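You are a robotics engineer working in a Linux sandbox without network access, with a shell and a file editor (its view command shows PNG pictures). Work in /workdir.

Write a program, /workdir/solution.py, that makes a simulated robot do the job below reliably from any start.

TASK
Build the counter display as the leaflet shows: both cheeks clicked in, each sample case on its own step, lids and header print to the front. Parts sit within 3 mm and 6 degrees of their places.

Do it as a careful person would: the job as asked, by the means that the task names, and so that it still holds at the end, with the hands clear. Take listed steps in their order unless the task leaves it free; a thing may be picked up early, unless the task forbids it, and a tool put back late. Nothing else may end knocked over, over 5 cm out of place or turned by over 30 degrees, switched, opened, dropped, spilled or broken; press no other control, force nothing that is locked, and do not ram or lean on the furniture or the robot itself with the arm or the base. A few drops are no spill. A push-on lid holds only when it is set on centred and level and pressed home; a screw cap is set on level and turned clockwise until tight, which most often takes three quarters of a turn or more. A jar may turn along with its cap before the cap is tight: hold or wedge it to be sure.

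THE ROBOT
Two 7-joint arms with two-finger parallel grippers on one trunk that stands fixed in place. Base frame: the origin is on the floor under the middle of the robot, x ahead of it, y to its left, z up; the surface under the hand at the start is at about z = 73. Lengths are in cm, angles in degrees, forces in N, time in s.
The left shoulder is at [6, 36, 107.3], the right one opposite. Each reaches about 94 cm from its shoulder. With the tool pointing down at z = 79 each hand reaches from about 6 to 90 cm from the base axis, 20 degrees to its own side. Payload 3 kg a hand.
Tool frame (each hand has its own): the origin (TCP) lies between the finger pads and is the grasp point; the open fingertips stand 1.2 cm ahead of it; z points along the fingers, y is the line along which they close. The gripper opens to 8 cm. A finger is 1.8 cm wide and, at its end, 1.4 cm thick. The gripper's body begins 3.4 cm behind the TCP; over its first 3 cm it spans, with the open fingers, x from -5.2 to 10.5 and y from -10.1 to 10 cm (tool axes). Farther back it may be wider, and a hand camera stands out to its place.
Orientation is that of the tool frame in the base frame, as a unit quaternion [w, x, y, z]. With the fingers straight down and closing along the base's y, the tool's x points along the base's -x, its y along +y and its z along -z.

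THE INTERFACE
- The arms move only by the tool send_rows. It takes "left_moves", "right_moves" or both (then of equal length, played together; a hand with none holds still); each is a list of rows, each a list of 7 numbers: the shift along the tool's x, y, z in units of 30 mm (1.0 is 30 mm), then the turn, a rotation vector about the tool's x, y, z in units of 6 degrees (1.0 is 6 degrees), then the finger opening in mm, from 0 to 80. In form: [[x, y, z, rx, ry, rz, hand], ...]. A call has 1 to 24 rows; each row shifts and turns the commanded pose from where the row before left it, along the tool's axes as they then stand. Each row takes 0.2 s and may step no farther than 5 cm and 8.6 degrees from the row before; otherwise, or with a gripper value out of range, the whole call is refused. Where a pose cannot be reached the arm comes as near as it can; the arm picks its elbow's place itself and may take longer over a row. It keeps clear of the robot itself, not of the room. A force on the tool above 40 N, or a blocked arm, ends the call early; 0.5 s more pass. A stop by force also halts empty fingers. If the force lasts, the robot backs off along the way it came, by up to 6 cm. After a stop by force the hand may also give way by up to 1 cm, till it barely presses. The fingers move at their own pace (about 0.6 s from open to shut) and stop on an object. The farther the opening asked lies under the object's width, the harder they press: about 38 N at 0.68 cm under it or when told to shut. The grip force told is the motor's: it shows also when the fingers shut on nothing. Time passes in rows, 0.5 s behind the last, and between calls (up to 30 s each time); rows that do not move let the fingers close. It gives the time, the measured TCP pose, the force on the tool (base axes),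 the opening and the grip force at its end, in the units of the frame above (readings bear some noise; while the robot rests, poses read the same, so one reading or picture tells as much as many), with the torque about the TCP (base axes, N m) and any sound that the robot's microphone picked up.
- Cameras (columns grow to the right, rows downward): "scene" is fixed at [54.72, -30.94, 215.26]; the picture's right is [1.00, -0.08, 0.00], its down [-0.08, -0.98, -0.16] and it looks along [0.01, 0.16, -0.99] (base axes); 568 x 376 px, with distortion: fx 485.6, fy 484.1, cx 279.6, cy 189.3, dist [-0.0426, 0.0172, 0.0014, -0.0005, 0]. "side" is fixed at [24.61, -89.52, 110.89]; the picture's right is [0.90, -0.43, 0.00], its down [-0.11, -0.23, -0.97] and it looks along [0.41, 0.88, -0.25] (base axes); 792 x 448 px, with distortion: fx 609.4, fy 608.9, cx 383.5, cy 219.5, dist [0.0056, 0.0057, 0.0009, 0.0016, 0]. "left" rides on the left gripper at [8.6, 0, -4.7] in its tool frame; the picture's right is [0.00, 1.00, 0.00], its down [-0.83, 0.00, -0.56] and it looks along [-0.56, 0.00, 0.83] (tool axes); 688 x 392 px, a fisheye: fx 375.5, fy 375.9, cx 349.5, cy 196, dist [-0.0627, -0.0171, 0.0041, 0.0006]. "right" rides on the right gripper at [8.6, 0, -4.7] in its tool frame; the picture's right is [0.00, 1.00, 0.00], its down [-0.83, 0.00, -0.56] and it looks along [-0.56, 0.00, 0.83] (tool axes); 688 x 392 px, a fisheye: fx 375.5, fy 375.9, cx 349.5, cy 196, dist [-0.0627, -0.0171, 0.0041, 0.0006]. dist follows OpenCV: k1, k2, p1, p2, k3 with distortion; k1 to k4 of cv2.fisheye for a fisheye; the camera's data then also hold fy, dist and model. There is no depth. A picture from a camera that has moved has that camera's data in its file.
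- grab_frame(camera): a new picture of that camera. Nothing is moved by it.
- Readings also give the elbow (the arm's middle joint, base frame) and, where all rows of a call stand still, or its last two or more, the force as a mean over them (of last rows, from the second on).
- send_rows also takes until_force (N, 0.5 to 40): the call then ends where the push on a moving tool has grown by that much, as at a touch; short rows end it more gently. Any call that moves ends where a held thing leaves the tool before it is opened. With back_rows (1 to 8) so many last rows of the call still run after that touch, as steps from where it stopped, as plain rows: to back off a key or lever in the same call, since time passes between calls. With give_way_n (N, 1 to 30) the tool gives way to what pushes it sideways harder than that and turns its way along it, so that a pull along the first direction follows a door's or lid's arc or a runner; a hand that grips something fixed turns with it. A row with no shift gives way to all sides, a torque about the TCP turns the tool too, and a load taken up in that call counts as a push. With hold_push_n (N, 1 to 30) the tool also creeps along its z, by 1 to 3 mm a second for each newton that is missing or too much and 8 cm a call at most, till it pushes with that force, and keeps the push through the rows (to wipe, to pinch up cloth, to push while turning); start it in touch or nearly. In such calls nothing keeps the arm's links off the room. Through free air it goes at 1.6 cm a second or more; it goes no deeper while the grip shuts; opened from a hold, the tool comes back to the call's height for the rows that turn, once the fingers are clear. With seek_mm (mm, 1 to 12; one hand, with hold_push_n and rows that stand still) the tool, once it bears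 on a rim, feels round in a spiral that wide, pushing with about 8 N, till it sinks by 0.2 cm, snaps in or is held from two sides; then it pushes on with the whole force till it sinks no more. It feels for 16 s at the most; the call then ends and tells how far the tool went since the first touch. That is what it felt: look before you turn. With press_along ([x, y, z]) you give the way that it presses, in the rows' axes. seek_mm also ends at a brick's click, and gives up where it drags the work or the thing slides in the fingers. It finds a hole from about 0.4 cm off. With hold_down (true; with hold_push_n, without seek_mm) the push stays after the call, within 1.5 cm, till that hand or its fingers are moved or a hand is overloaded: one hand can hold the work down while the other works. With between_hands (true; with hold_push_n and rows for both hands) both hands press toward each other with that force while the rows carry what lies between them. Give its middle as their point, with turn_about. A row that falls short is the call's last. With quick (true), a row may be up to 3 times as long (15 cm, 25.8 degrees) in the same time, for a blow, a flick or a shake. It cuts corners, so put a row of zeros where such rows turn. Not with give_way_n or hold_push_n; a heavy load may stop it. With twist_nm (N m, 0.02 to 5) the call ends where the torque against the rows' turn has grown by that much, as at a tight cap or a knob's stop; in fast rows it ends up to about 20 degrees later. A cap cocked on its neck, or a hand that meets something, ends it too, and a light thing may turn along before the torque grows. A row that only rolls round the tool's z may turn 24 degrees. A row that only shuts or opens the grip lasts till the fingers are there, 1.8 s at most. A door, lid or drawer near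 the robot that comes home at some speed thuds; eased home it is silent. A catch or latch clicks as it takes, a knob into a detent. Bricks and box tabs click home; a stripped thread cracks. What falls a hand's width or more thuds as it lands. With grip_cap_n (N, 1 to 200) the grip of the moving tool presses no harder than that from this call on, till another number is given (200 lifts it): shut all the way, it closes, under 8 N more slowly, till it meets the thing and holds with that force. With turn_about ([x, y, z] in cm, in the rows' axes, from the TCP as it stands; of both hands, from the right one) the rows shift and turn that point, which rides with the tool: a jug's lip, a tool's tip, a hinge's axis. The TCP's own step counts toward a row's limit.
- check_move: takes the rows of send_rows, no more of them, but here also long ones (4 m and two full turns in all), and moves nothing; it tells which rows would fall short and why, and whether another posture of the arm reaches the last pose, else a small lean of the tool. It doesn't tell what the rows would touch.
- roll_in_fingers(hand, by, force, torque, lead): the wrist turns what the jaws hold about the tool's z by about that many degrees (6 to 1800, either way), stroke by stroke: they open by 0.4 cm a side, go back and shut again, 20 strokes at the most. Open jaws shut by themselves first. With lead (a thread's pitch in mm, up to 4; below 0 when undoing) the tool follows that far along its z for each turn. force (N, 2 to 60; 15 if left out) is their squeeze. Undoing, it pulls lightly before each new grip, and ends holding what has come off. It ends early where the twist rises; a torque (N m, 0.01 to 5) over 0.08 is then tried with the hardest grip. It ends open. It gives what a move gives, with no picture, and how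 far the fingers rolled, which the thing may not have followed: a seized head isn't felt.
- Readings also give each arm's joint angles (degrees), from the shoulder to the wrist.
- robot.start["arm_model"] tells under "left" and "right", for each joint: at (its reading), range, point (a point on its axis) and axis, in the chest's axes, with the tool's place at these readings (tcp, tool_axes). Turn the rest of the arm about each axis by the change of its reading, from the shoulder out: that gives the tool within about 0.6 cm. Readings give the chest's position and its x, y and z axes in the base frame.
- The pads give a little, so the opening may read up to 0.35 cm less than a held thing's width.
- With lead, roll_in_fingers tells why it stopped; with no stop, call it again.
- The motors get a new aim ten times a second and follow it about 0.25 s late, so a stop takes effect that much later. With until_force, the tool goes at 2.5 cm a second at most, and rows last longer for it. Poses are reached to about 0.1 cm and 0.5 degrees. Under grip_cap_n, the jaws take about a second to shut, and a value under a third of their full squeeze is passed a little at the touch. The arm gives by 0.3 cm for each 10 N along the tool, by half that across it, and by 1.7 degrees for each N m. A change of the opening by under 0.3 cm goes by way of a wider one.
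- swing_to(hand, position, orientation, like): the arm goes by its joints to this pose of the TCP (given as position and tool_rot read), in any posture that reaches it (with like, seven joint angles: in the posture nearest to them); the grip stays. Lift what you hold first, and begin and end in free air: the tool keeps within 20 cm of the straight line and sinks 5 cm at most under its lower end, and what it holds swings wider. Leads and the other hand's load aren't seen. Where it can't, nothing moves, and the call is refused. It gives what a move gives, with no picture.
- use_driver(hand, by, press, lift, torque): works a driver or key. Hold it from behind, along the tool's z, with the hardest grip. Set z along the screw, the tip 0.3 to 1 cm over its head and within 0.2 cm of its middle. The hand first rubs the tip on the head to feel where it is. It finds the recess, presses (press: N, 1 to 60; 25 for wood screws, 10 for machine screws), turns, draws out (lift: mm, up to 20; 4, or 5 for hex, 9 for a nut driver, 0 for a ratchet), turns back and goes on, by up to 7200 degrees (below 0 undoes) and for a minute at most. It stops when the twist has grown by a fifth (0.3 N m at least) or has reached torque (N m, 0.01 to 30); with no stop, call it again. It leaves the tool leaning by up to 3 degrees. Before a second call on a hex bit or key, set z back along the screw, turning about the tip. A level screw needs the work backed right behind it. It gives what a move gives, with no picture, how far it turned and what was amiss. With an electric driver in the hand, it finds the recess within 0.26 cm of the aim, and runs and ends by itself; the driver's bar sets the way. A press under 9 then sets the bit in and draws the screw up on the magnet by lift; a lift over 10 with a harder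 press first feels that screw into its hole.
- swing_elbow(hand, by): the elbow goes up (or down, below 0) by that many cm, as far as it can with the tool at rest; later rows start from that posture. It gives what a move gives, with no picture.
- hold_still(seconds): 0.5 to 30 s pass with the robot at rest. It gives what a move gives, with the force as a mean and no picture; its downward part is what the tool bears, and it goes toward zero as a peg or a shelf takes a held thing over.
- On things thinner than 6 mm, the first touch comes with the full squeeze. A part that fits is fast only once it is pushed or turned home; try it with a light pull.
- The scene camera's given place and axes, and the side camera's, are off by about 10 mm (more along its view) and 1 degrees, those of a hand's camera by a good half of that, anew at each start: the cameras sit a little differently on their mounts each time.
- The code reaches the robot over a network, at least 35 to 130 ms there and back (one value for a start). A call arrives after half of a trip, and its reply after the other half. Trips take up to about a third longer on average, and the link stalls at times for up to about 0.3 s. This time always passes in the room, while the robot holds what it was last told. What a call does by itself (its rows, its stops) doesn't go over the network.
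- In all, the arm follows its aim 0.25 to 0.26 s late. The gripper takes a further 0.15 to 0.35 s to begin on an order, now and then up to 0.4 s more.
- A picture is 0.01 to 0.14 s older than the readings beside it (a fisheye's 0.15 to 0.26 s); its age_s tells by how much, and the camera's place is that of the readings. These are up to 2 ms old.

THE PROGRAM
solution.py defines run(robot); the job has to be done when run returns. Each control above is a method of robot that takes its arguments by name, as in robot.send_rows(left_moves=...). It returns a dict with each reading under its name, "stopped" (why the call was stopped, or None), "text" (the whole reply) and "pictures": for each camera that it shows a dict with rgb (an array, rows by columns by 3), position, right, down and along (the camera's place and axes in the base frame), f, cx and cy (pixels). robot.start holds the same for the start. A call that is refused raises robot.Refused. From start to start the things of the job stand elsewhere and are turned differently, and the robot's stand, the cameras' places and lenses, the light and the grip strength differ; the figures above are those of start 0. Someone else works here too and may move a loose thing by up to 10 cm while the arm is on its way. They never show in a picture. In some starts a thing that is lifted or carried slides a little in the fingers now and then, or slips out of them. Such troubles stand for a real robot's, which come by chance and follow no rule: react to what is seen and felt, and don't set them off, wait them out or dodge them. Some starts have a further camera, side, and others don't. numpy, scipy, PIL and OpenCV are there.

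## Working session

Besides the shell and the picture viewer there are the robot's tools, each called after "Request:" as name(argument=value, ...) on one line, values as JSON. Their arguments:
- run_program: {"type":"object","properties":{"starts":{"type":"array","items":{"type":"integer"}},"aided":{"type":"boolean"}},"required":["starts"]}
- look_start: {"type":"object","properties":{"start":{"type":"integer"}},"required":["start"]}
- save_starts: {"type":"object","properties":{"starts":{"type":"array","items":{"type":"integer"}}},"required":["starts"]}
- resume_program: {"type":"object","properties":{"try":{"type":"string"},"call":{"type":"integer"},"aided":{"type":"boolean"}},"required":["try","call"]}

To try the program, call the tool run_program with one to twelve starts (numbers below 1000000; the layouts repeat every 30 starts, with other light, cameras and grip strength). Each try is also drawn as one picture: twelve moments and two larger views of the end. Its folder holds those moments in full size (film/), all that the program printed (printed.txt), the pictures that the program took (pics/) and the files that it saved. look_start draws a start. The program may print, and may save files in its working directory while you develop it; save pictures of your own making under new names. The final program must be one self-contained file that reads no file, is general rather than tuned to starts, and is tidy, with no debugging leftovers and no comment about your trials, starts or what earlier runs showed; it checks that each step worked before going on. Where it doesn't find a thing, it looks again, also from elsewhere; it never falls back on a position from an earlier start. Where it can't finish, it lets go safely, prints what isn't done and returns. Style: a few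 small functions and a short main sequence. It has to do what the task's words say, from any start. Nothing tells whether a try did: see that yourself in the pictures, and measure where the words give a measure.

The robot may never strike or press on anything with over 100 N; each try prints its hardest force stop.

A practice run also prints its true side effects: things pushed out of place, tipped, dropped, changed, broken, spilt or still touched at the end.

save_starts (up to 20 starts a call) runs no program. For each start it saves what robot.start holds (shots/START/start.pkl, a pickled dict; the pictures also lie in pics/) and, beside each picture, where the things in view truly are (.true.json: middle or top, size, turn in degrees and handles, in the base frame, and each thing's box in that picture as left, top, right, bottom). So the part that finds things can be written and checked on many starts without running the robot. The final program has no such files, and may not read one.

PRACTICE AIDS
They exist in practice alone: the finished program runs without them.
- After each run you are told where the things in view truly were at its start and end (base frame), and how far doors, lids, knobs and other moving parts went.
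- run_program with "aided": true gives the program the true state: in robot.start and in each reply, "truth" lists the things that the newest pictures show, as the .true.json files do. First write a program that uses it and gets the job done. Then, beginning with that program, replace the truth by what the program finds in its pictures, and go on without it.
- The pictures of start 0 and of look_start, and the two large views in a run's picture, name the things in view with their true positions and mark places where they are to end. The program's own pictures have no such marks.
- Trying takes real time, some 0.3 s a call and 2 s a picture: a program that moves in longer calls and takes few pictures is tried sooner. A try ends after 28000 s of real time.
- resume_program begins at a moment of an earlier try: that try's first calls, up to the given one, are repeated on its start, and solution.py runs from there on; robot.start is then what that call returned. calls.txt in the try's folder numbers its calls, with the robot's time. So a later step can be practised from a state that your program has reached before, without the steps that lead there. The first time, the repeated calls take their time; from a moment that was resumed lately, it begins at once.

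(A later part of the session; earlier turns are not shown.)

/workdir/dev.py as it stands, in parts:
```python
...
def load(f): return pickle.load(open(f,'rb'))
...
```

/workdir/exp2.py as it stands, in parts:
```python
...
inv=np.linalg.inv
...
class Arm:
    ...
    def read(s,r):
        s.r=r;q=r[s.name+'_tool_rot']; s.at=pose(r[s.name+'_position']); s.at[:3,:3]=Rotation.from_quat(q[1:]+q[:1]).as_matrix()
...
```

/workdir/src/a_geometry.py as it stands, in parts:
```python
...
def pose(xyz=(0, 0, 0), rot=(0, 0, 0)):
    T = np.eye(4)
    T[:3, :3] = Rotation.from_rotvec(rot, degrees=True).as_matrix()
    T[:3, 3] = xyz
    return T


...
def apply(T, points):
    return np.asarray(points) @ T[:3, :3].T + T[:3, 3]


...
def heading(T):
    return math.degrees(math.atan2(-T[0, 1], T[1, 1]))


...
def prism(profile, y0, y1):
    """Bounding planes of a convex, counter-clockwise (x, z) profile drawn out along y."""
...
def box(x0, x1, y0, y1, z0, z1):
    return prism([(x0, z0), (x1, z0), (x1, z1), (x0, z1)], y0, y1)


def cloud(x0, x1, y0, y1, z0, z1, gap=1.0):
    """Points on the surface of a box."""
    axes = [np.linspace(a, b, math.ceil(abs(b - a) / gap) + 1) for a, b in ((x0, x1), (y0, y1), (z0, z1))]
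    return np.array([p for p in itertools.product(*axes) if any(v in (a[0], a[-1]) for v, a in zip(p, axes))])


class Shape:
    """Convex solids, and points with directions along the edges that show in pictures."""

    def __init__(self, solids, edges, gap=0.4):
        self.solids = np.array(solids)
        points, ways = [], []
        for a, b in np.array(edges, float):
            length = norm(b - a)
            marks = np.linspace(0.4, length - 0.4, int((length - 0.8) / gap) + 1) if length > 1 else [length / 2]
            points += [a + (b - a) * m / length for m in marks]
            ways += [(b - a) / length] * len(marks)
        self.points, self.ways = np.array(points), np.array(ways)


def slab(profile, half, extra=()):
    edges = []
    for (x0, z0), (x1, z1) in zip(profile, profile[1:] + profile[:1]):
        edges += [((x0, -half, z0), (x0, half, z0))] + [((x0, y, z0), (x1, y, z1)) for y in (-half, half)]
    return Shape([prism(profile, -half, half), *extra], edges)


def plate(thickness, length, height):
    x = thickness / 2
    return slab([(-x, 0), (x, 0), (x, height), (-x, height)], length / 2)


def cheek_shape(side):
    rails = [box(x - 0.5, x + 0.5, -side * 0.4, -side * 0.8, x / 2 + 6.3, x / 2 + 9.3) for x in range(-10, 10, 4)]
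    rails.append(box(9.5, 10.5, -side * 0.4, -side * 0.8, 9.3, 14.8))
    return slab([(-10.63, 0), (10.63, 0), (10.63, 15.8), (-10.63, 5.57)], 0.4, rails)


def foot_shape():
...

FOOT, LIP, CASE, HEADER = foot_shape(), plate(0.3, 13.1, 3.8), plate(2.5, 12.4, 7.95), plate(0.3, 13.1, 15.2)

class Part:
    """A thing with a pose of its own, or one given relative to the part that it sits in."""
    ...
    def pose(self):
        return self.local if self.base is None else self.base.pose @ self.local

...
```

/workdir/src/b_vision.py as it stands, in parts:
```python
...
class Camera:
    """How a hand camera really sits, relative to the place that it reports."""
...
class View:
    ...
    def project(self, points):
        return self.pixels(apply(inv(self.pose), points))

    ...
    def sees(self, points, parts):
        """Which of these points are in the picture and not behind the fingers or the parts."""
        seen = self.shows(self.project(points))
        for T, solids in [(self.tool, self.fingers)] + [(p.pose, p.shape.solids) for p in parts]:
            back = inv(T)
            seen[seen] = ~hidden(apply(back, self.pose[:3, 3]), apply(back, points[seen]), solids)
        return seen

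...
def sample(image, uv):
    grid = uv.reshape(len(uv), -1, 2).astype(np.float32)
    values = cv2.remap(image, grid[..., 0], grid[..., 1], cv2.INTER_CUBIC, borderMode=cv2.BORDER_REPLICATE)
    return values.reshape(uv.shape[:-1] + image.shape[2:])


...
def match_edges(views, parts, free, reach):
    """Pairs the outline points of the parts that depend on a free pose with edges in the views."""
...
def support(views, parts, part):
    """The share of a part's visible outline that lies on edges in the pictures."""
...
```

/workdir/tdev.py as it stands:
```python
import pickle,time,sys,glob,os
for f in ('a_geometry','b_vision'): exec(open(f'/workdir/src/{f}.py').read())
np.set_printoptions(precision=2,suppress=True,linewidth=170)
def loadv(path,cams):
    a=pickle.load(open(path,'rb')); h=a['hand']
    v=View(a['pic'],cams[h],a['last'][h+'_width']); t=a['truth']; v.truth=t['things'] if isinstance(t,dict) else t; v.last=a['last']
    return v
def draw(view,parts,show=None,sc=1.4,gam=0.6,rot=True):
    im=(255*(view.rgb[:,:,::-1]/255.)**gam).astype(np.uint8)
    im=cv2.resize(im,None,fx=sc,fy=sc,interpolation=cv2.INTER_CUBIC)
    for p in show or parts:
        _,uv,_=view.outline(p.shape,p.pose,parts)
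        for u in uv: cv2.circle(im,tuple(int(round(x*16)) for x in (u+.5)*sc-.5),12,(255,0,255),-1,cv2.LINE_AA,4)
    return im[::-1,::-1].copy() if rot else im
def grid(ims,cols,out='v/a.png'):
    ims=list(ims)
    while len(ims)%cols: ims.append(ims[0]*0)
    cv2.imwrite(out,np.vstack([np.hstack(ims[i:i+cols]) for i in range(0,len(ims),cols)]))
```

View /workdir/v/a.png

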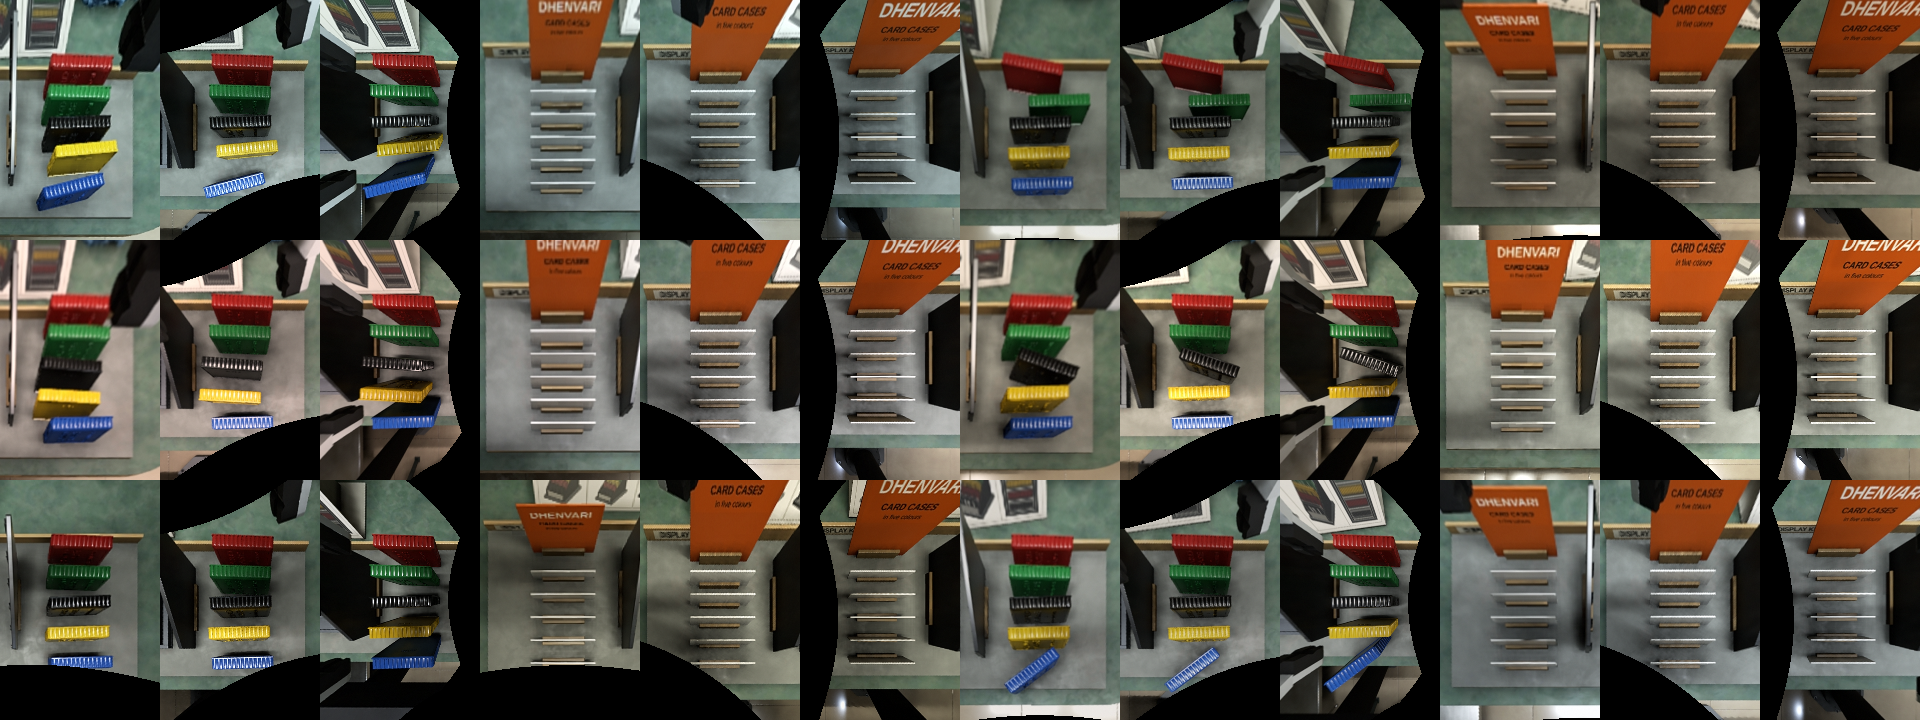

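```bash
cd /workdir; cat > src/c_find.py <<'EOF'


# ---------------------------------------------------------------- finding parts

HUES = {"red": (355, 14), "yellow": (48, 14), "green": (135, 32), "blue": (220, 20), "orange": (22, 12)}
CELL = 0.2


def likeness(rgb, colour):
    """How much each pixel of a plan view looks like a part of that colour."""
    if colour == "clear":                                      # the cut edge of a clear lip shines
        grey = rgb.mean(2) + 5
        ridge = grey / cv2.morphologyEx(grey, cv2.MORPH_OPEN, np.ones((5, 5))) - 1
        return cv2.GaussianBlur(ridge / 0.3, (0, 0), 0.7).clip(0, 1)
    matt = cv2.morphologyEx(rgb.clip(0, 255), cv2.MORPH_OPEN, np.ones((4, 4)))
    hue, saturation, value = cv2.split(cv2.cvtColor(matt, cv2.COLOR_RGB2HSV))
    if colour == "black":
        return ((70 - value) / 30).clip(0, 1) * ((30 - saturation * value) / 12).clip(0, 1)
    middle, width = HUES[colour]
    return ((2 - 2 * abs((hue - middle + 180) % 360 - 180) / width / 1.5).clip(0, 1)
            * ((saturation * value / (value + 10) - 0.3) / 0.2).clip(0, 1))


def find_tops(views, frame, colour, size, others):
    """Poses at which all views show the top of an upright box of that colour and size, best first."""
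    x, y = np.meshgrid(np.arange(-32, 24, CELL), np.arange(-50, 50, CELL), indexing="ij")
    points = apply(frame, np.stack([x, y, np.full_like(x, size[2])], -1))
    carved, count = np.ones(x.shape, np.float32), np.zeros(x.shape)
    for view in views:
        seen = view.sees(points[::4, ::4].reshape(-1, 3), others).reshape(x[::4, ::4].shape)
        seen = cv2.resize(seen.astype(np.float32), x.shape[::-1]) > 0.9
        carved[seen] = np.minimum(carved, likeness(sample(view.rgb, view.project(points)), colour))[seen]
        count += seen
    carved *= count >= 2
    marks = np.arange(-45, 46) * CELL
    yaws, scores = np.arange(-90, 90, 3), []
    for yaw in np.radians(yaws):
        across = abs(marks[:, None] * np.cos(yaw) + marks * np.sin(yaw)) - size[0] / 2
        along = abs(marks * np.cos(yaw) - marks[:, None] * np.sin(yaw)) - size[1] / 2
        outside = np.maximum(across, along)
        inner, ring = (0.5 - outside / CELL).clip(0, 1), (outside > 0.3) & (outside < 0.9)
        scores.append(cv2.filter2D(carved, -1, inner / inner.sum() - ring / ring.sum()))
    best, yaw = np.max(scores, 0), yaws[np.argmax(scores, 0)]
    while best.max() > 0.3:
        at = np.unravel_index(best.argmax(), best.shape)
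        T = pose((x[at], y[at], 0), (0, 0, yaw[at]))
        yield frame @ T, best[at]
        near = abs(apply(inv(T), np.stack([x, y, 0 * x], -1)))
        best[(near[..., 0] < size[0] + 1.5) & (near[..., 1] < size[1])] = 0
EOF
sed -i "s/('a_geometry','b_vision')/('a_geometry','b_vision','c_find')/" tdev.py
cat > t3.py <<'EOF'
from tdev import *
cal=pickle.load(open('cal006.pkl','rb'))
ims=[]
for s in (7,22,23,16,15,2):
    cams={h:Camera() for h in ('left','right')}
    for h in cams: cams[h].local=cal[s]['cams'][h]
    R=f'runs/006_start{s}/'; F=cal[s]['parts'][0]
    foot=Part('foot',FOOT,F); known=[foot]+[Part('c',cheek_shape(k),F@pose((-1,k*14.5,0))) for k in (1,-1)]
    V=[loadv(R+n+'.pkl',cams) for n in ('right_over','cases0','cases1')]
    T={t['name']:t for v in V for t in v.truth}
    t0=time.process_time(); cs=[]
    for c in ('black','red','yellow','green','blue'):
        r=list(itertools.islice(find_tops(V,F,c,(2.5,12.4,7.95),known),2))
        cs.append(Part(c,CASE,r[0][0])); cs[-1].r=r
    t1=time.process_time()
    fit(V,known+cs,{c:(1,1,.01,.01,.01,5) for c in cs},(5,3,2,2))
    for p in cs:
        t=T[p.name+' sample case']; e=lambda P:np.r_[P[:2,3]-t['centre'][:2],(heading(P)-t['yaw']-90+90)%180-90]
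        print(s,p.name,np.round([x[1] for x in p.r],2),e(p.r[0][0]),e(p.pose),round(support(V,known+cs,p),2))
    V=[loadv(R+n+'.pkl',cams) for n in ('left_over','lips0','lips1')]
    r=list(itertools.islice(find_tops(V,F,'clear',(0.3,13.1,3.8),known),7))
    print('lips',[(six(inv(F)@x[0])[[0,1,5]].round(1).tolist(),round(float(x[1]),2)) for x in r],t1-t0)
EOF
python t3.py
```

```text
7 black [0.79 0.53] [0.2  0.28 0.94] [0.18 0.1  0.19] 0.76
7 red [0.67] [-0.2  -0.03 -1.06] [-0.05 -0.01 -0.27] 0.72
7 yellow [0.88] [0.   0.39 0.94] [-0.09  0.29  0.46] 0.58
7 green [0.77] [-0.1   0.38 -1.06] [-0.05  0.15 -2.36] 0.7
7 blue [0.91] [0.2  0.29 0.94] [0.08 0.13 1.99] 0.66
lips [([-10.0, 27.4, 0.0], 0.91), ([-0.8, 27.4, 0.0], 0.91), ([-5.4, 27.4, 0.0], 0.9), ([3.8, 27.4, 0.0], 0.89), ([-14.4, 27.4, 0.0], 0.89), ([13.2, 38.2, 0.0], 0.5), ([7.6, 25.8, 0.0], 0.45)] 9.228719472
22 black [0.78 0.49] [0.21 0.2  1.18] [0.25 0.04 0.38] 0.65
22 red [0.66] [-0.3   0.24 -0.82] [-0.07  0.05 -2.19] 0.6
22 yellow [0.93] [0.31 0.08 1.18] [0.23 0.08 0.2 ] 0.55
22 green [0.81] [-0.18  0.21 -1.82] [-0.    0.03 -1.44] 0.62
22 blue [0.87] [0.21 0.16 1.18] [0.15 0.04 1.39] 0.57
lips [([-0.6, 27.4, 0.0], 0.95), ([-14.4, 27.4, 0.0], 0.9), ([4.0, 27.4, 0.0], 0.88), ([-5.4, 27.6, 0.0], 0.82), ([-10.0, 27.4, 0.0], 0.72), ([7.6, 27.2, 0.0], 0.42), ([-1.0, -33.6, 15.0], 0.39)] 9.081587632000002
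23 black [0.67 0.66] [ -2.47  38.54 -80.02] [ -2.82  38.36 -81.11] 0.25
23 red [0.67 0.3 ] [-0.18  0.23 -1.02] [-0.07  0.11 -0.84] 0.61
23 yellow [0.94] [ 0.12  0.34 -0.02] [0.09 0.17 1.21] 0.45
23 green [0.81] [-0.08  0.33 -1.02] [ 0.04  0.11 -1.23] 0.61
23 blue [0.73] [0.22 0.24 0.98] [0.07 0.11 1.22] 0.57
lips [([-0.6, 27.4, 0.0], 0.95), ([4.0, 27.4, 0.0], 0.94), ([-9.8, 27.6, 0.0], 0.93), ([-14.4, 27.4, 0.0], 0.91), ([-5.2, 27.4, 0.0], 0.89), ([7.6, 29.8, 0.0], 0.51), ([13.2, 39.8, 0.0], 0.51)] 9.326209599000002
16 black [0.78 0.65] [ 0.43  0.55 -1.99] [ 0.4   0.54 -0.88] 0.44
16 red [0.69] [-0.08  0.15  2.01] [-0.02  0.02  0.2 ] 0.62
16 yellow [0.92] [0.42 0.15 1.01] [0.24 0.1  0.85] 0.56
16 green [0.79] [-0.18  0.15 -0.99] [ 0.04  0.03 -2.18] 0.58
16 blue [0.67] [0.32 0.45 1.01] [ 0.31  0.13 -0.2 ] 0.55
lips [([-9.8, 27.4, 0.0], 0.91), ([4.0, 27.4, 0.0], 0.89), ([-0.6, 27.4, 0.0], 0.89), ([-5.4, 27.6, 0.0], 0.88), ([-14.6, 27.4, 0.0], 0.85), ([7.6, 25.8, 0.0], 0.51), ([13.2, 38.2, 0.0], 0.48)] 9.371517150999999
15 black [0.83 0.56] [0.28 0.13 0.98] [ 0.2  -0.08  0.24] 0.67
15 red [0.68] [-0.12  0.03 -1.02] [ 0.06 -0.15 -1.51] 0.62
15 yellow [0.9] [0.18 0.03 0.98] [ 0.07 -0.02  1.29] 0.6
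15 green [0.84] [-0.02  0.23 -1.02] [ 0.17  0.08 -0.32] 0.61
15 blue [0.92] [0.28 0.13 0.98] [ 0.11 -0.06  1.11] 0.55
lips [([-10.0, 27.6, -0.0], 0.93), ([3.8, 27.4, -0.0], 0.93), ([-0.8, 27.4, -0.0], 0.93), ([-5.4, 27.6, -0.0], 0.92), ([-14.6, 26.4, -0.0], 0.85), ([-1.8, -32.4, 15.0], 0.36)] 8.865474577
2 black [0.89 0.46] [0.37 0.17 1.14] [ 0.27 -0.01  0.19] 0.68
2 red [0.68] [-0.03  0.1  -0.86] [-0.01 -0.07  0.15] 0.66
2 yellow [0.88] [0.27 0.26 1.14] [0.23 0.01 0.75] 0.53
2 green [0.81] [-0.13  0.29 -0.86] [ 0.02  0.03 -2.49] 0.64
2 blue [0.78] [ 0.36  0.14 -0.86] [0.13 0.04 1.61] 0.66
lips [([-5.2, 27.6, 0.0], 0.91), ([-14.4, 27.4, 0.0], 0.87), ([4.0, 27.4, 0.0], 0.87), ([-0.6, 27.4, 0.0], 0.86), ([-10.0, 27.4, 0.0], 0.82), ([-0.6, -33.6, 6.0], 0.47), ([7.6, 26.6, 0.0], 0.41)] 8.997460688000004
```

```bash
cd /workdir; cat > t4.py <<'EOF'
from tdev import *
cal=pickle.load(open('cal006.pkl','rb'))
ims=[]
s=7
cams={h:Camera() for h in ('left','right')}
for h in cams: cams[h].local=cal[s]['cams'][h]
R=f'runs/006_start{s}/'; F=cal[s]['parts'][0]
for n,cr in (('cases1',(60,60,640,380)),('face_yellow',(100,60,600,380)),('face_green',(100,60,600,380))):
    v=loadv(R+n+'.pkl',cams)
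    cs=[Part('c',plate(2.5,12.5,8),pose((*t['centre'][:2],74.15),(0,0,t['yaw']+90))) for t in v.truth if 'case' in t['name']]
    im=draw(v,cs,sc=2.6)
    ims.append(im[int(70*2.6):int(370*2.6),int(60*2.6):int(630*2.6)])
grid(ims[:2],1)
EOF
python t4.py
```

```text
(no output)
```

View /workdir/v/a.png

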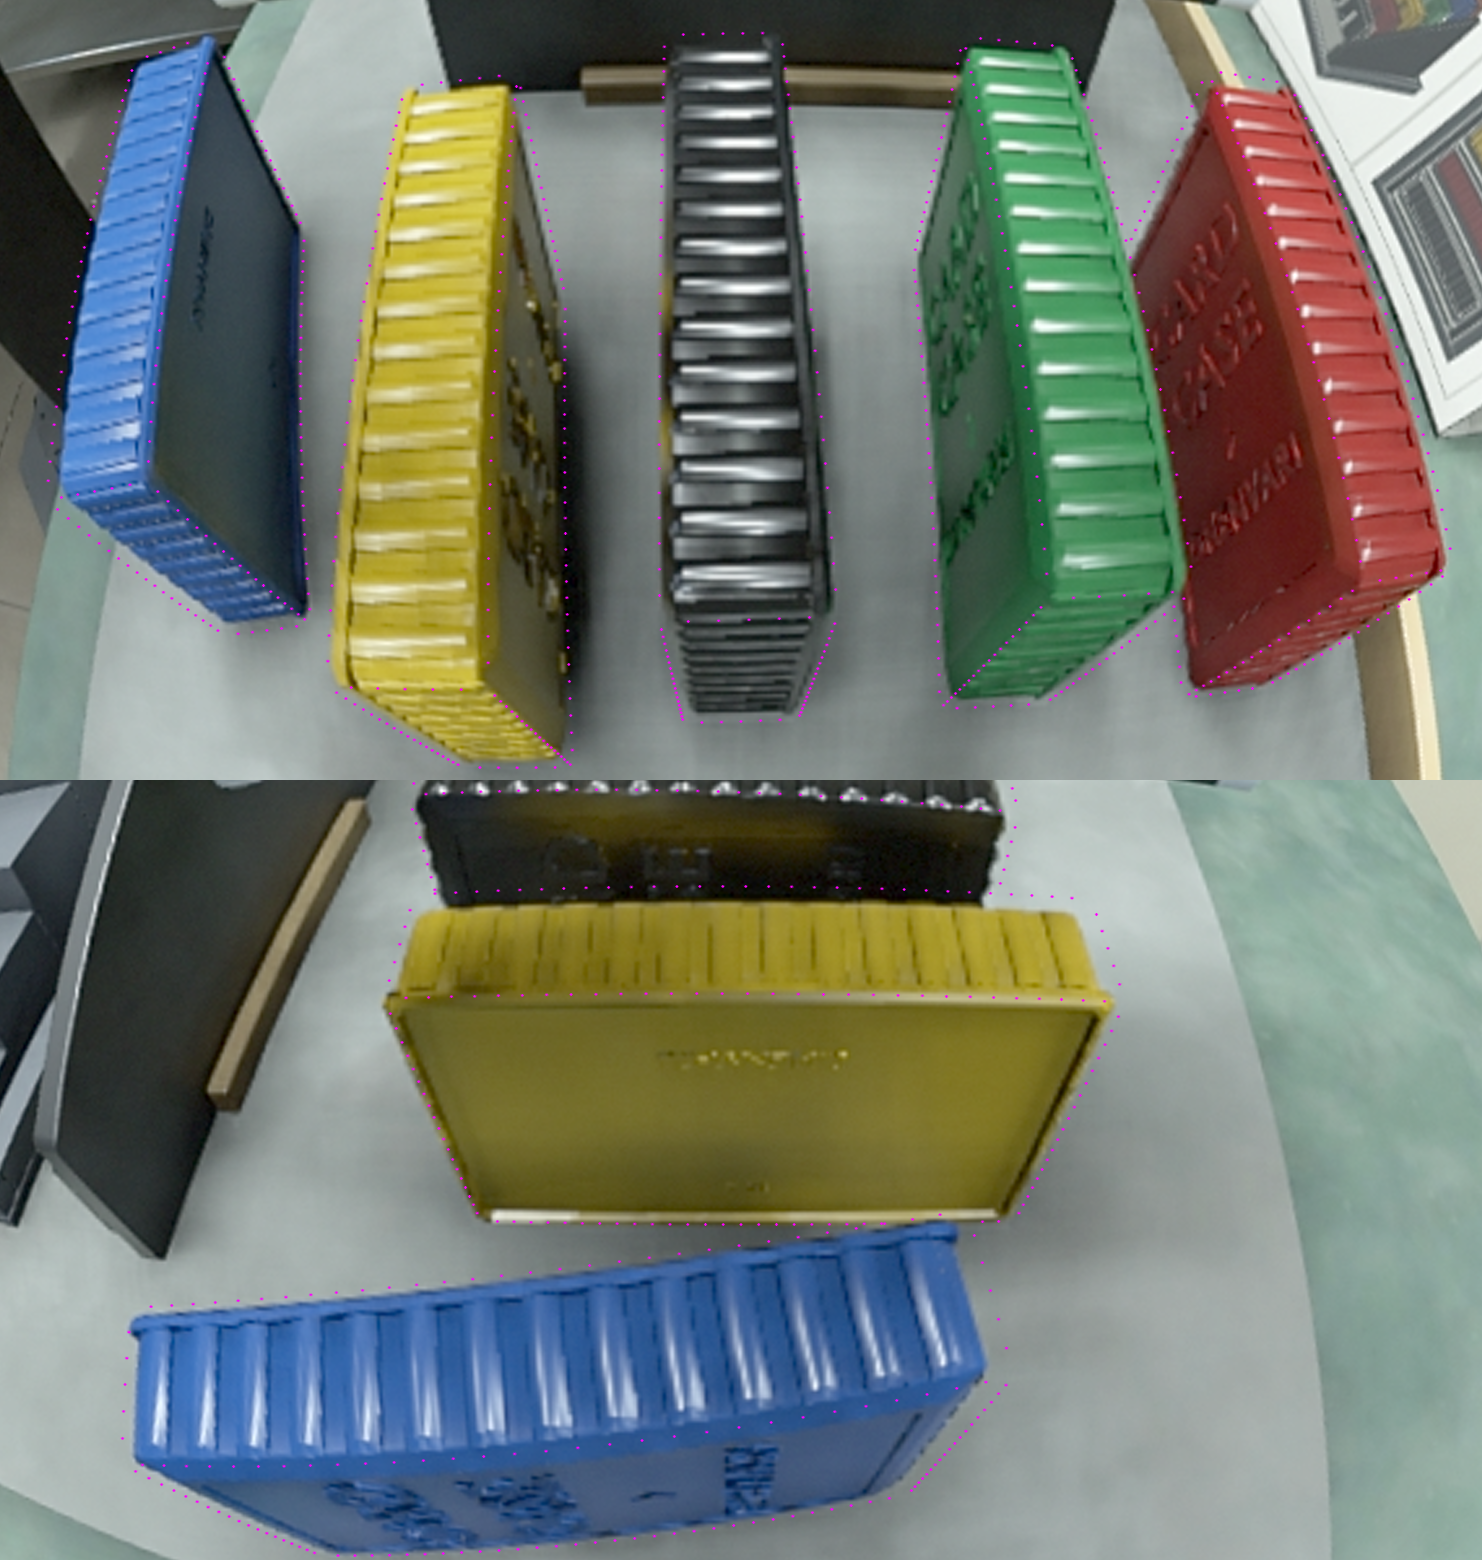

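```bash
cd /workdir; cat > t5.py <<'EOF'
from tdev import *
cal=pickle.load(open('cal006.pkl','rb'))
def cshape(p):
    xb,wb,hb,xf,wf,hf=p
    ring=lambda x,w,h:[(x,-w,4-h),(x,w,4-h),(x,w,4+h),(x,-w,4+h)]
    B,Fr=ring(xb,wb,hb),ring(xf,wf,hf)
    edges=[(r[i],r[i-1]) for r in (B,Fr) for i in range(4)]
    return Shape([box(xf,xb,-wf,wf,4-hf,4+hf)],edges)
data=[]
for s in (7,22,23,16,15,2):
    cams={h:Camera() for h in ('left','right')}
    for h in cams: cams[h].local=cal[s]['cams'][h]
    R=f'runs/006_start{s}/'; F=cal[s]['parts'][0]
    V=[loadv(R+n+'.pkl',cams) for n in ('cases0','cases1','face_blue','face_yellow','face_black','face_green','face_red')]
    T={t['name']:t for v in V for t in v.truth if 'case' in t['name']}
    data.append((V,F,T,[Part('c',cheek_shape(k),F@pose((-1,k*14.5,0))) for k in (1,-1)]))
p=np.array([1.22,6.2,3.95,-1.15,5.98,3.76])
for it in range(5):
    A=[];b=[];errs=[];sup=[]
    for V,F,T,known in data:
        sh=cshape(p)
        cs=[Part(n,sh,pose((*t['centre'][:2],F[2,3]),(0,0,t['yaw']+90))) for n,t in T.items()]
        fit(V,known+cs,{c:(.3,.3,.01,.01,.01,2) for c in cs},(3,2,2))
        for c in cs:
            t=T[c.name]; errs.append(np.r_[c.pose[:2,3]-t['centre'][:2],(heading(c.pose)-t['yaw']-90+90)%180-90]); sup.append(support(V,known+cs,c))
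        for view,part,pts,tg,nm,w in match_edges(V,known+cs,set(cs),3):
            f=lambda q:((view.project(apply(part.pose,q))-tg)*nm).sum(1)
            m=f(pts); back=pts[:,0]>0; J=[]
            for sel in (back,~back):
                for d in (np.array([1,0,0])+0*pts, np.c_[0*m,np.sign(pts[:,1]),0*m], np.c_[0*m,0*m,np.sign(pts[:,2]-4)]):
                    J.append((f(pts+1e-3*d)-m)/1e-3*sel)
            ww=np.sqrt(w/(1+(m/.8)**2)); A.append(np.array(J).T*ww[:,None]); b.append(m*ww)
    d=np.linalg.lstsq(np.vstack(A),np.concatenate(b),rcond=None)[0]; 
    print(p,'err mean',np.mean(errs,0),'sd',np.std(errs,0),'max',np.abs(errs).max(0),'sup',np.mean(sup))
    p-=d*1.5
EOF
python t5.py
```

```text
[ 1.22  6.2   3.95 -1.15  5.98  3.76] err mean [ 0.01 -0.    0.04] sd [0.03 0.06 0.25] max [0.1  0.13 0.55] sup 0.5781386256923814
[ 1.22  6.2   3.94 -1.12  6.03  3.84] err mean [0.02 0.   0.05] sd [0.05 0.06 0.2 ] max [0.11 0.15 0.45] sup 0.6816276504776265
[ 1.22  6.19  3.92 -1.1   6.08  3.88] err mean [0.02 0.02 0.  ] sd [0.05 0.07 0.19] max [0.11 0.15 0.45] sup 0.773304586516045
[ 1.21  6.17  3.92 -1.09  6.12  3.89] err mean [0.02 0.02 0.02] sd [0.05 0.07 0.2 ] max [0.11 0.17 0.47] sup 0.7927398006565785
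[ 1.21  6.16  3.92 -1.08  6.13  3.89] err mean [0.02 0.02 0.03] sd [0.05 0.07 0.2 ] max [0.11 0.17 0.47] sup 0.7945079140556094
```

```bash
cd /workdir; python - <<'EOF'
import re
s=open('src/a_geometry.py').read()
s=s.replace('''def slab(profile, half, extra=()):
    edges = []
    for (x0, z0), (x1, z1) in zip(profile, profile[1:] + profile[:1]):
        edges += [((x0, -half, z0), (x0, half, z0))] + [((x0, y, z0), (x1, y, z1)) for y in (-half, half)]
    return Shape([prism(profile, -half, half), *extra], edges)


def plate(thickness, length, height):
    x = thickness / 2
    return slab([(-x, 0), (x, 0), (x, height), (-x, height)], length / 2)
''','''def rims(profile, y0, y1):
    """The edges of a prism."""
    edges = []
    for (x0, z0), (x1, z1) in zip(profile, profile[1:] + profile[:1]):
        edges += [((x0, y0, z0), (x0, y1, z0))] + [((x0, y, z0), (x1, y, z1)) for y in (y0, y1)]
    return edges


def boxes(*sizes, gap=0.4, shortest=0.0):
    edges = [e for x0, x1, y0, y1, z0, z1 in sizes for e in rims([(x0, z0), (x1, z0), (x1, z1), (x0, z1)], y0, y1)]
    return Shape([box(*size) for size in sizes], [e for e in edges if math.dist(*e) > shortest], gap)
''')
s=s.replace('''    return slab([(-10.63, 0), (10.63, 0), (10.63, 15.8), (-10.63, 5.57)], 0.4, rails)''','''    profile = [(-10.63, 0), (10.63, 0), (10.63, 15.8), (-10.63, 5.57)]
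    return Shape([prism(profile, -0.4, 0.4), *rails], rims(profile, -0.4, 0.4))''')
s=s.replace('''FOOT, LIP, CASE, HEADER = foot_shape(), plate(0.3, 13.1, 3.8), plate(2.5, 12.4, 7.95), plate(0.3, 13.1, 15.2)''','''FOOT = foot_shape()
LIP = boxes((-0.15, 0.15, -6.55, 6.55, 0, 3.8))
CASE = boxes((-1.15, 1.15, -6.15, 6.15, 0.1, 7.9), shortest=3)
HEADER = boxes((-0.15, 0.15, -6.55, 6.55, 0, 15.2))''')
s=re.sub(r'def cloud.*?\n\n\nclass Shape','class Shape',s,flags=re.S)
open('src/a_geometry.py','w').write(s)
EOF
cat > t6.py <<'EOF'
from tdev import *
cal=pickle.load(open('cal006.pkl','rb'))
ims=[]
def lettering(view,part,parts):
    y,z=np.meshgrid(np.arange(5.2,-5.2,-.05),np.arange(6.2,2,-.05))
    pts=apply(part.pose,np.stack([0*y-1.16,y,z],-1))
    seen=view.sees(pts.reshape(-1,3),parts).reshape(y.shape)
    seen=cv2.erode(seen.astype(np.uint8),np.ones((13,13)))>0
    rgb=sample(view.rgb,view.project(pts))
    g=np.sqrt(rgb.clip(0).max(2)+10)
    d=cv2.GaussianBlur(g,(0,0),1.2)-cv2.GaussianBlur(g,(0,0),4)
    near=lambda us,w:np.min([abs(-y-u) for u in us],0)<w
    rows=(z<5.4)
    a=abs(d[seen&rows&near((-3.3,-1.2,2.6),.55)]); b=abs(d[seen&rows&near((-4.7,.6,4.2),.3)])
    return a.mean(),b.mean(),len(a),rgb*(.4+.6*seen[...,None])
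for s in (7,22,23,16,15,2):
    cams={h:Camera() for h in ('left','right')}
    for h in cams: cams[h].local=cal[s]['cams'][h]
    R=f'runs/006_start{s}/'; F=cal[s]['parts'][0]
    V={n:loadv(R+'face_'+n+'.pkl',cams) for n in ('blue','yellow','black','green','red')}
    T={t['name'].split()[0]:t for v in V.values() for t in v.truth if 'case' in t['name']}
    cs={n:Part(n,CASE,pose((*t['centre'][:2],F[2,3]),(0,0,(t['yaw']+180)%180-90))) for n,t in T.items()}
    out=[]
    for n in V:
        a,b,k,im=lettering(V[n],cs[n],list(cs.values()))
        out.append('%s %s %.3f/%.3f=%.1f n%d'%(n,'REV' if T[n]['yaw']>0 else '',a,b,a/b,k))
        ims.append((255*(im.clip(0,255)[:,:,::-1]/255)**.6).astype(np.uint8))
    print(s,' | '.join(out))
grid([cv2.resize(i,None,fx=1.4,fy=1.4) for i in ims],5)
EOF
python t6.py
```

```text
7 blue  0.218/0.020=10.8 n4422 | yellow REV 0.024/0.020=1.2 n4422 | black  0.148/0.033=4.5 n2968 | green  0.218/0.032=6.8 n4422 | red  0.227/0.025=9.2 n4422
22 blue  0.103/0.020=5.2 n4422 | yellow  0.218/0.028=7.8 n4422 | black  0.090/0.030=3.0 n4422 | green REV 0.121/0.050=2.4 n804 | red REV 0.022/0.021=1.0 n4422
23 blue  0.163/0.021=7.6 n4422 | yellow REV 0.028/0.046=0.6 n4175 | black REV 0.025/0.025=1.0 n4422 | green  0.134/0.024=5.6 n4422 | red  0.206/0.022=9.4 n4422
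16 blue  0.183/0.020=9.0 n4422 | yellow  0.221/0.030=7.2 n4422 | black  0.210/0.060=3.5 n4391 | green  0.190/0.035=5.4 n2929 | red  0.157/0.026=5.9 n4422
15 blue  0.156/0.029=5.4 n4422 | yellow  0.188/0.031=6.0 n4422 | black  0.133/0.047=2.8 n4422 | green  0.114/0.033=3.4 n4422 | red  0.151/0.052=2.9 n4422
2 blue  0.106/0.018=5.8 n4422 | yellow  0.232/0.037=6.2 n3321 | black  0.186/0.032=5.7 n4422 | green  0.218/0.028=7.7 n4422 | red  0.182/0.034=5.3 n4422
```

View /workdir/v/a.png

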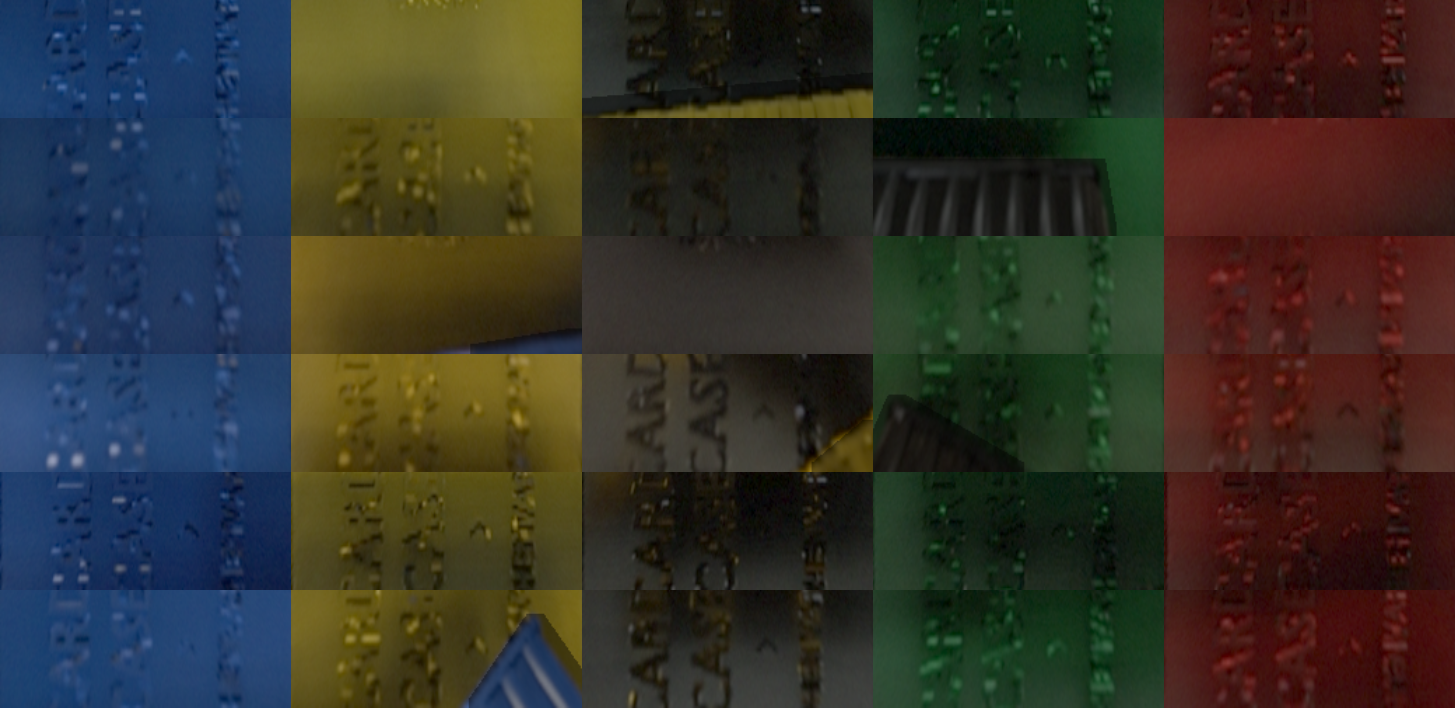

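```bash
cd /workdir; python - <<'EOF'
import pickle,glob,numpy as np
s=pickle.load(open('shots/0/start.pkl','rb'))
m=s['arm_model']
for h in m:
    if h in('left','right'):
        print(h,m[h] if not isinstance(m[h],dict) else {k:v for k,v in m[h].items()})
for st in (7,15):
  for n in ('left_cal0','left_cal3','left_cal4','lips1','right_cal0','right_cal3','cases1'):
    a=pickle.load(open(f'runs/006_start{st}/{n}.pkl','rb')); h=a['hand']; print(st,n,a['last'][h+'_position'],a['last'][h+'_joint angles'])
EOF
grep -n "snap\|truth" runs/005_start4/printed.txt | cut -c1-260 | head -20
```

```text
left {'at': [17.58, -1.17, 5.02, 119.42, 0.11, 61.75, 22.57], 'range': [[-164.0, 164.0], [-99.0, 99.0], [-164.0, 164.0], [6.0, 174.0], [-164.0, 164.0], [-33.0, 179.0], [-209.0, 119.0]], 'point': [[6.0, 36.0, 0.0], [6.0, 36.0, 0.0], [5.38, 36.2, 31.59], [13.0, 33.03, 31.76], [47.84, 18.55, 20.85], [47.84, 18.55, 20.85], [55.97, 15.17, 10.15]], 'axis': [[0.0, 0.0, -1.0], [0.3021, 0.9533, 0.0], [0.0195, -0.0062, -0.9998], [0.3842, 0.9232, 0.0018], [-0.8136, 0.3377, 0.4734], [0.3834, 0.9236, 0.0], [0.0, 0.0, 1.0]], 'slides': [False, False, False, False, False, False, False], 'tcp': [55.97, 15.17, 0.15], 'tool_axes': [[-1.0, -0.0004, 0.0], [-0.0004, 1.0, 0.0], [0.0, 0.0, -1.0]]}
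right {'at': [4.0, -21.88, 4.71, 136.69, 1.92, 65.15, 7.55], 'range': [[-164.0, 164.0], [-99.0, 99.0], [-164.0, 164.0], [6.0, 174.0], [-164.0, 164.0], [-33.0, 179.0], [-209.0, 119.0]], 'point': [[6.0, -36.0, 0.0], [6.0, -36.0, 0.0], [-5.75, -36.82, 29.32], [1.82, -35.61, 32.39], [39.75, -30.3, 23.72], [39.75, -30.3, 23.72], [48.47, -29.14, 13.02]], 'axis': [[0.0, 0.0, 1.0], [-0.0698, 0.9976, 0.0], [-0.3718, -0.026, 0.928], [-0.1455, 0.9889, -0.0306], [0.8994, 0.1194, -0.4204], [-0.1317, 0.9913, -0.0002], [-0.0002, -0.0002, -1.0]], 'slides': [False, False, False, False, False, False, False], 'tcp': [48.47, -29.14, 3.02], 'tool_axes': [[-1.0, -0.0003, 0.0002], [-0.0003, 1.0, -0.0002], [-0.0002, -0.0002, -1.0]]}
7 left_cal0 [59.77, -15.34, 96.71] [38.7, 40.2, 9.9, 76.0, -18.2, 63.0, 84.4]
7 left_cal3 [70.74, -3.03, 95.77] [11.0, 49.4, 31.9, 67.1, -25.3, 70.0, -47.7]
7 left_cal4 [68.73, -3.24, 97.89] [25.1, 55.2, 23.8, 48.9, -34.1, 93.1, -45.6]
7 lips1 [67.65, 20.48, 94.03] [-13.1, 26.5, 30.0, 106.3, -16.6, 51.6, -65.2]
7 right_cal0 [59.83, -3.9, 96.38] [15.1, 19.1, 18.6, 111.8, -20.4, 47.2, 76.1]
7 right_cal3 [70.71, -16.19, 95.73] [-11.9, 33.8, 34.8, 94.4, -21.8, 59.0, -59.9]
7 cases1 [70.57, -39.35, 91.14] [-32.2, 31.8, 32.6, 104.2, -21.8, 50.2, -79.5]
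15 left_cal0 [39.74, -10.31, 96.48] [28.5, 13.0, 28.6, 120.3, -21.5, 49.6, 100.6]
15 left_cal3 [50.83, 1.96, 95.84] [10.3, 11.8, 27.5, 122.8, -7.5, 46.8, -47.5]
15 left_cal4 [48.72, 1.81, 97.9] [18.2, 14.8, 26.5, 113.2, -21.9, 69.6, -34.5]
15 lips1 [47.44, 25.41, 94.0] [10.7, -8.0, 3.7, 149.7, 1.1, 38.5, -76.6]
15 right_cal0 [39.79, 1.31, 96.62] [3.6, 0.3, 46.5, 135.7, -14.8, 43.2, 90.8]
15 right_cal3 [50.81, -11.2, 95.7] [3.5, 3.4, 25.5, 133.1, -2.1, 44.0, -59.6]
15 cases1 [50.39, -34.58, 91.14] [-26.1, -1.8, 28.0, 147.7, 1.9, 33.9, -89.6]
9:    truth [('left cheek', [57.7, 7.4, 84.5], -90.0, 0), ('right cheek', [56.8, -13.8, 82.0], -90.0, 0)]
11:    truth [('left cheek', [57.8, 7.3, 82.7], -90.0, 0), ('right cheek', [56.8, -13.8, 82.0], -90.0, 0)]
15:l press [57.51  7.51 83.97] e [0.0, -0.06, 0.46, -0.0, -0.0, 0.0] F [-1.5, 0.0, 8.1] [0.07, 0.24, 0.02] w 0.77 40.9 t 27.0 ['heard: snap']
20:    truth [('left cheek', [57.8, 7.3, 82.6], -90.0, 0), ('right cheek', [56.8, -13.8, 82.0], -90.0, 0)]
25:    truth [('left cheek', [57.9, 7.5, 82.6], -90.0, 0), ('right cheek', [56.8, -13.8, 82.0], -90.0, 0)]
34:    truth [('left cheek', [57.9, 7.5, 82.6], -90.0, 0), ('right cheek', [57.9, -7.0, 84.5], -90.0, 0)]
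36:    truth [('left cheek', [57.9, 7.5, 82.6], -90.0, 0), ('right cheek', [57.9, -7.1, 83.8], -90.0, 0)]
45:    truth [('left cheek', [57.9, 7.5, 82.6], -90.0, 0), ('right cheek', [57.9, -7.0, 83.8], -90.0, 1)]
50:    truth [('left cheek', [57.9, 7.5, 82.6], -90.0, 0), ('right cheek', [57.9, -7.1, 83.8], -90.0, 0)]
```

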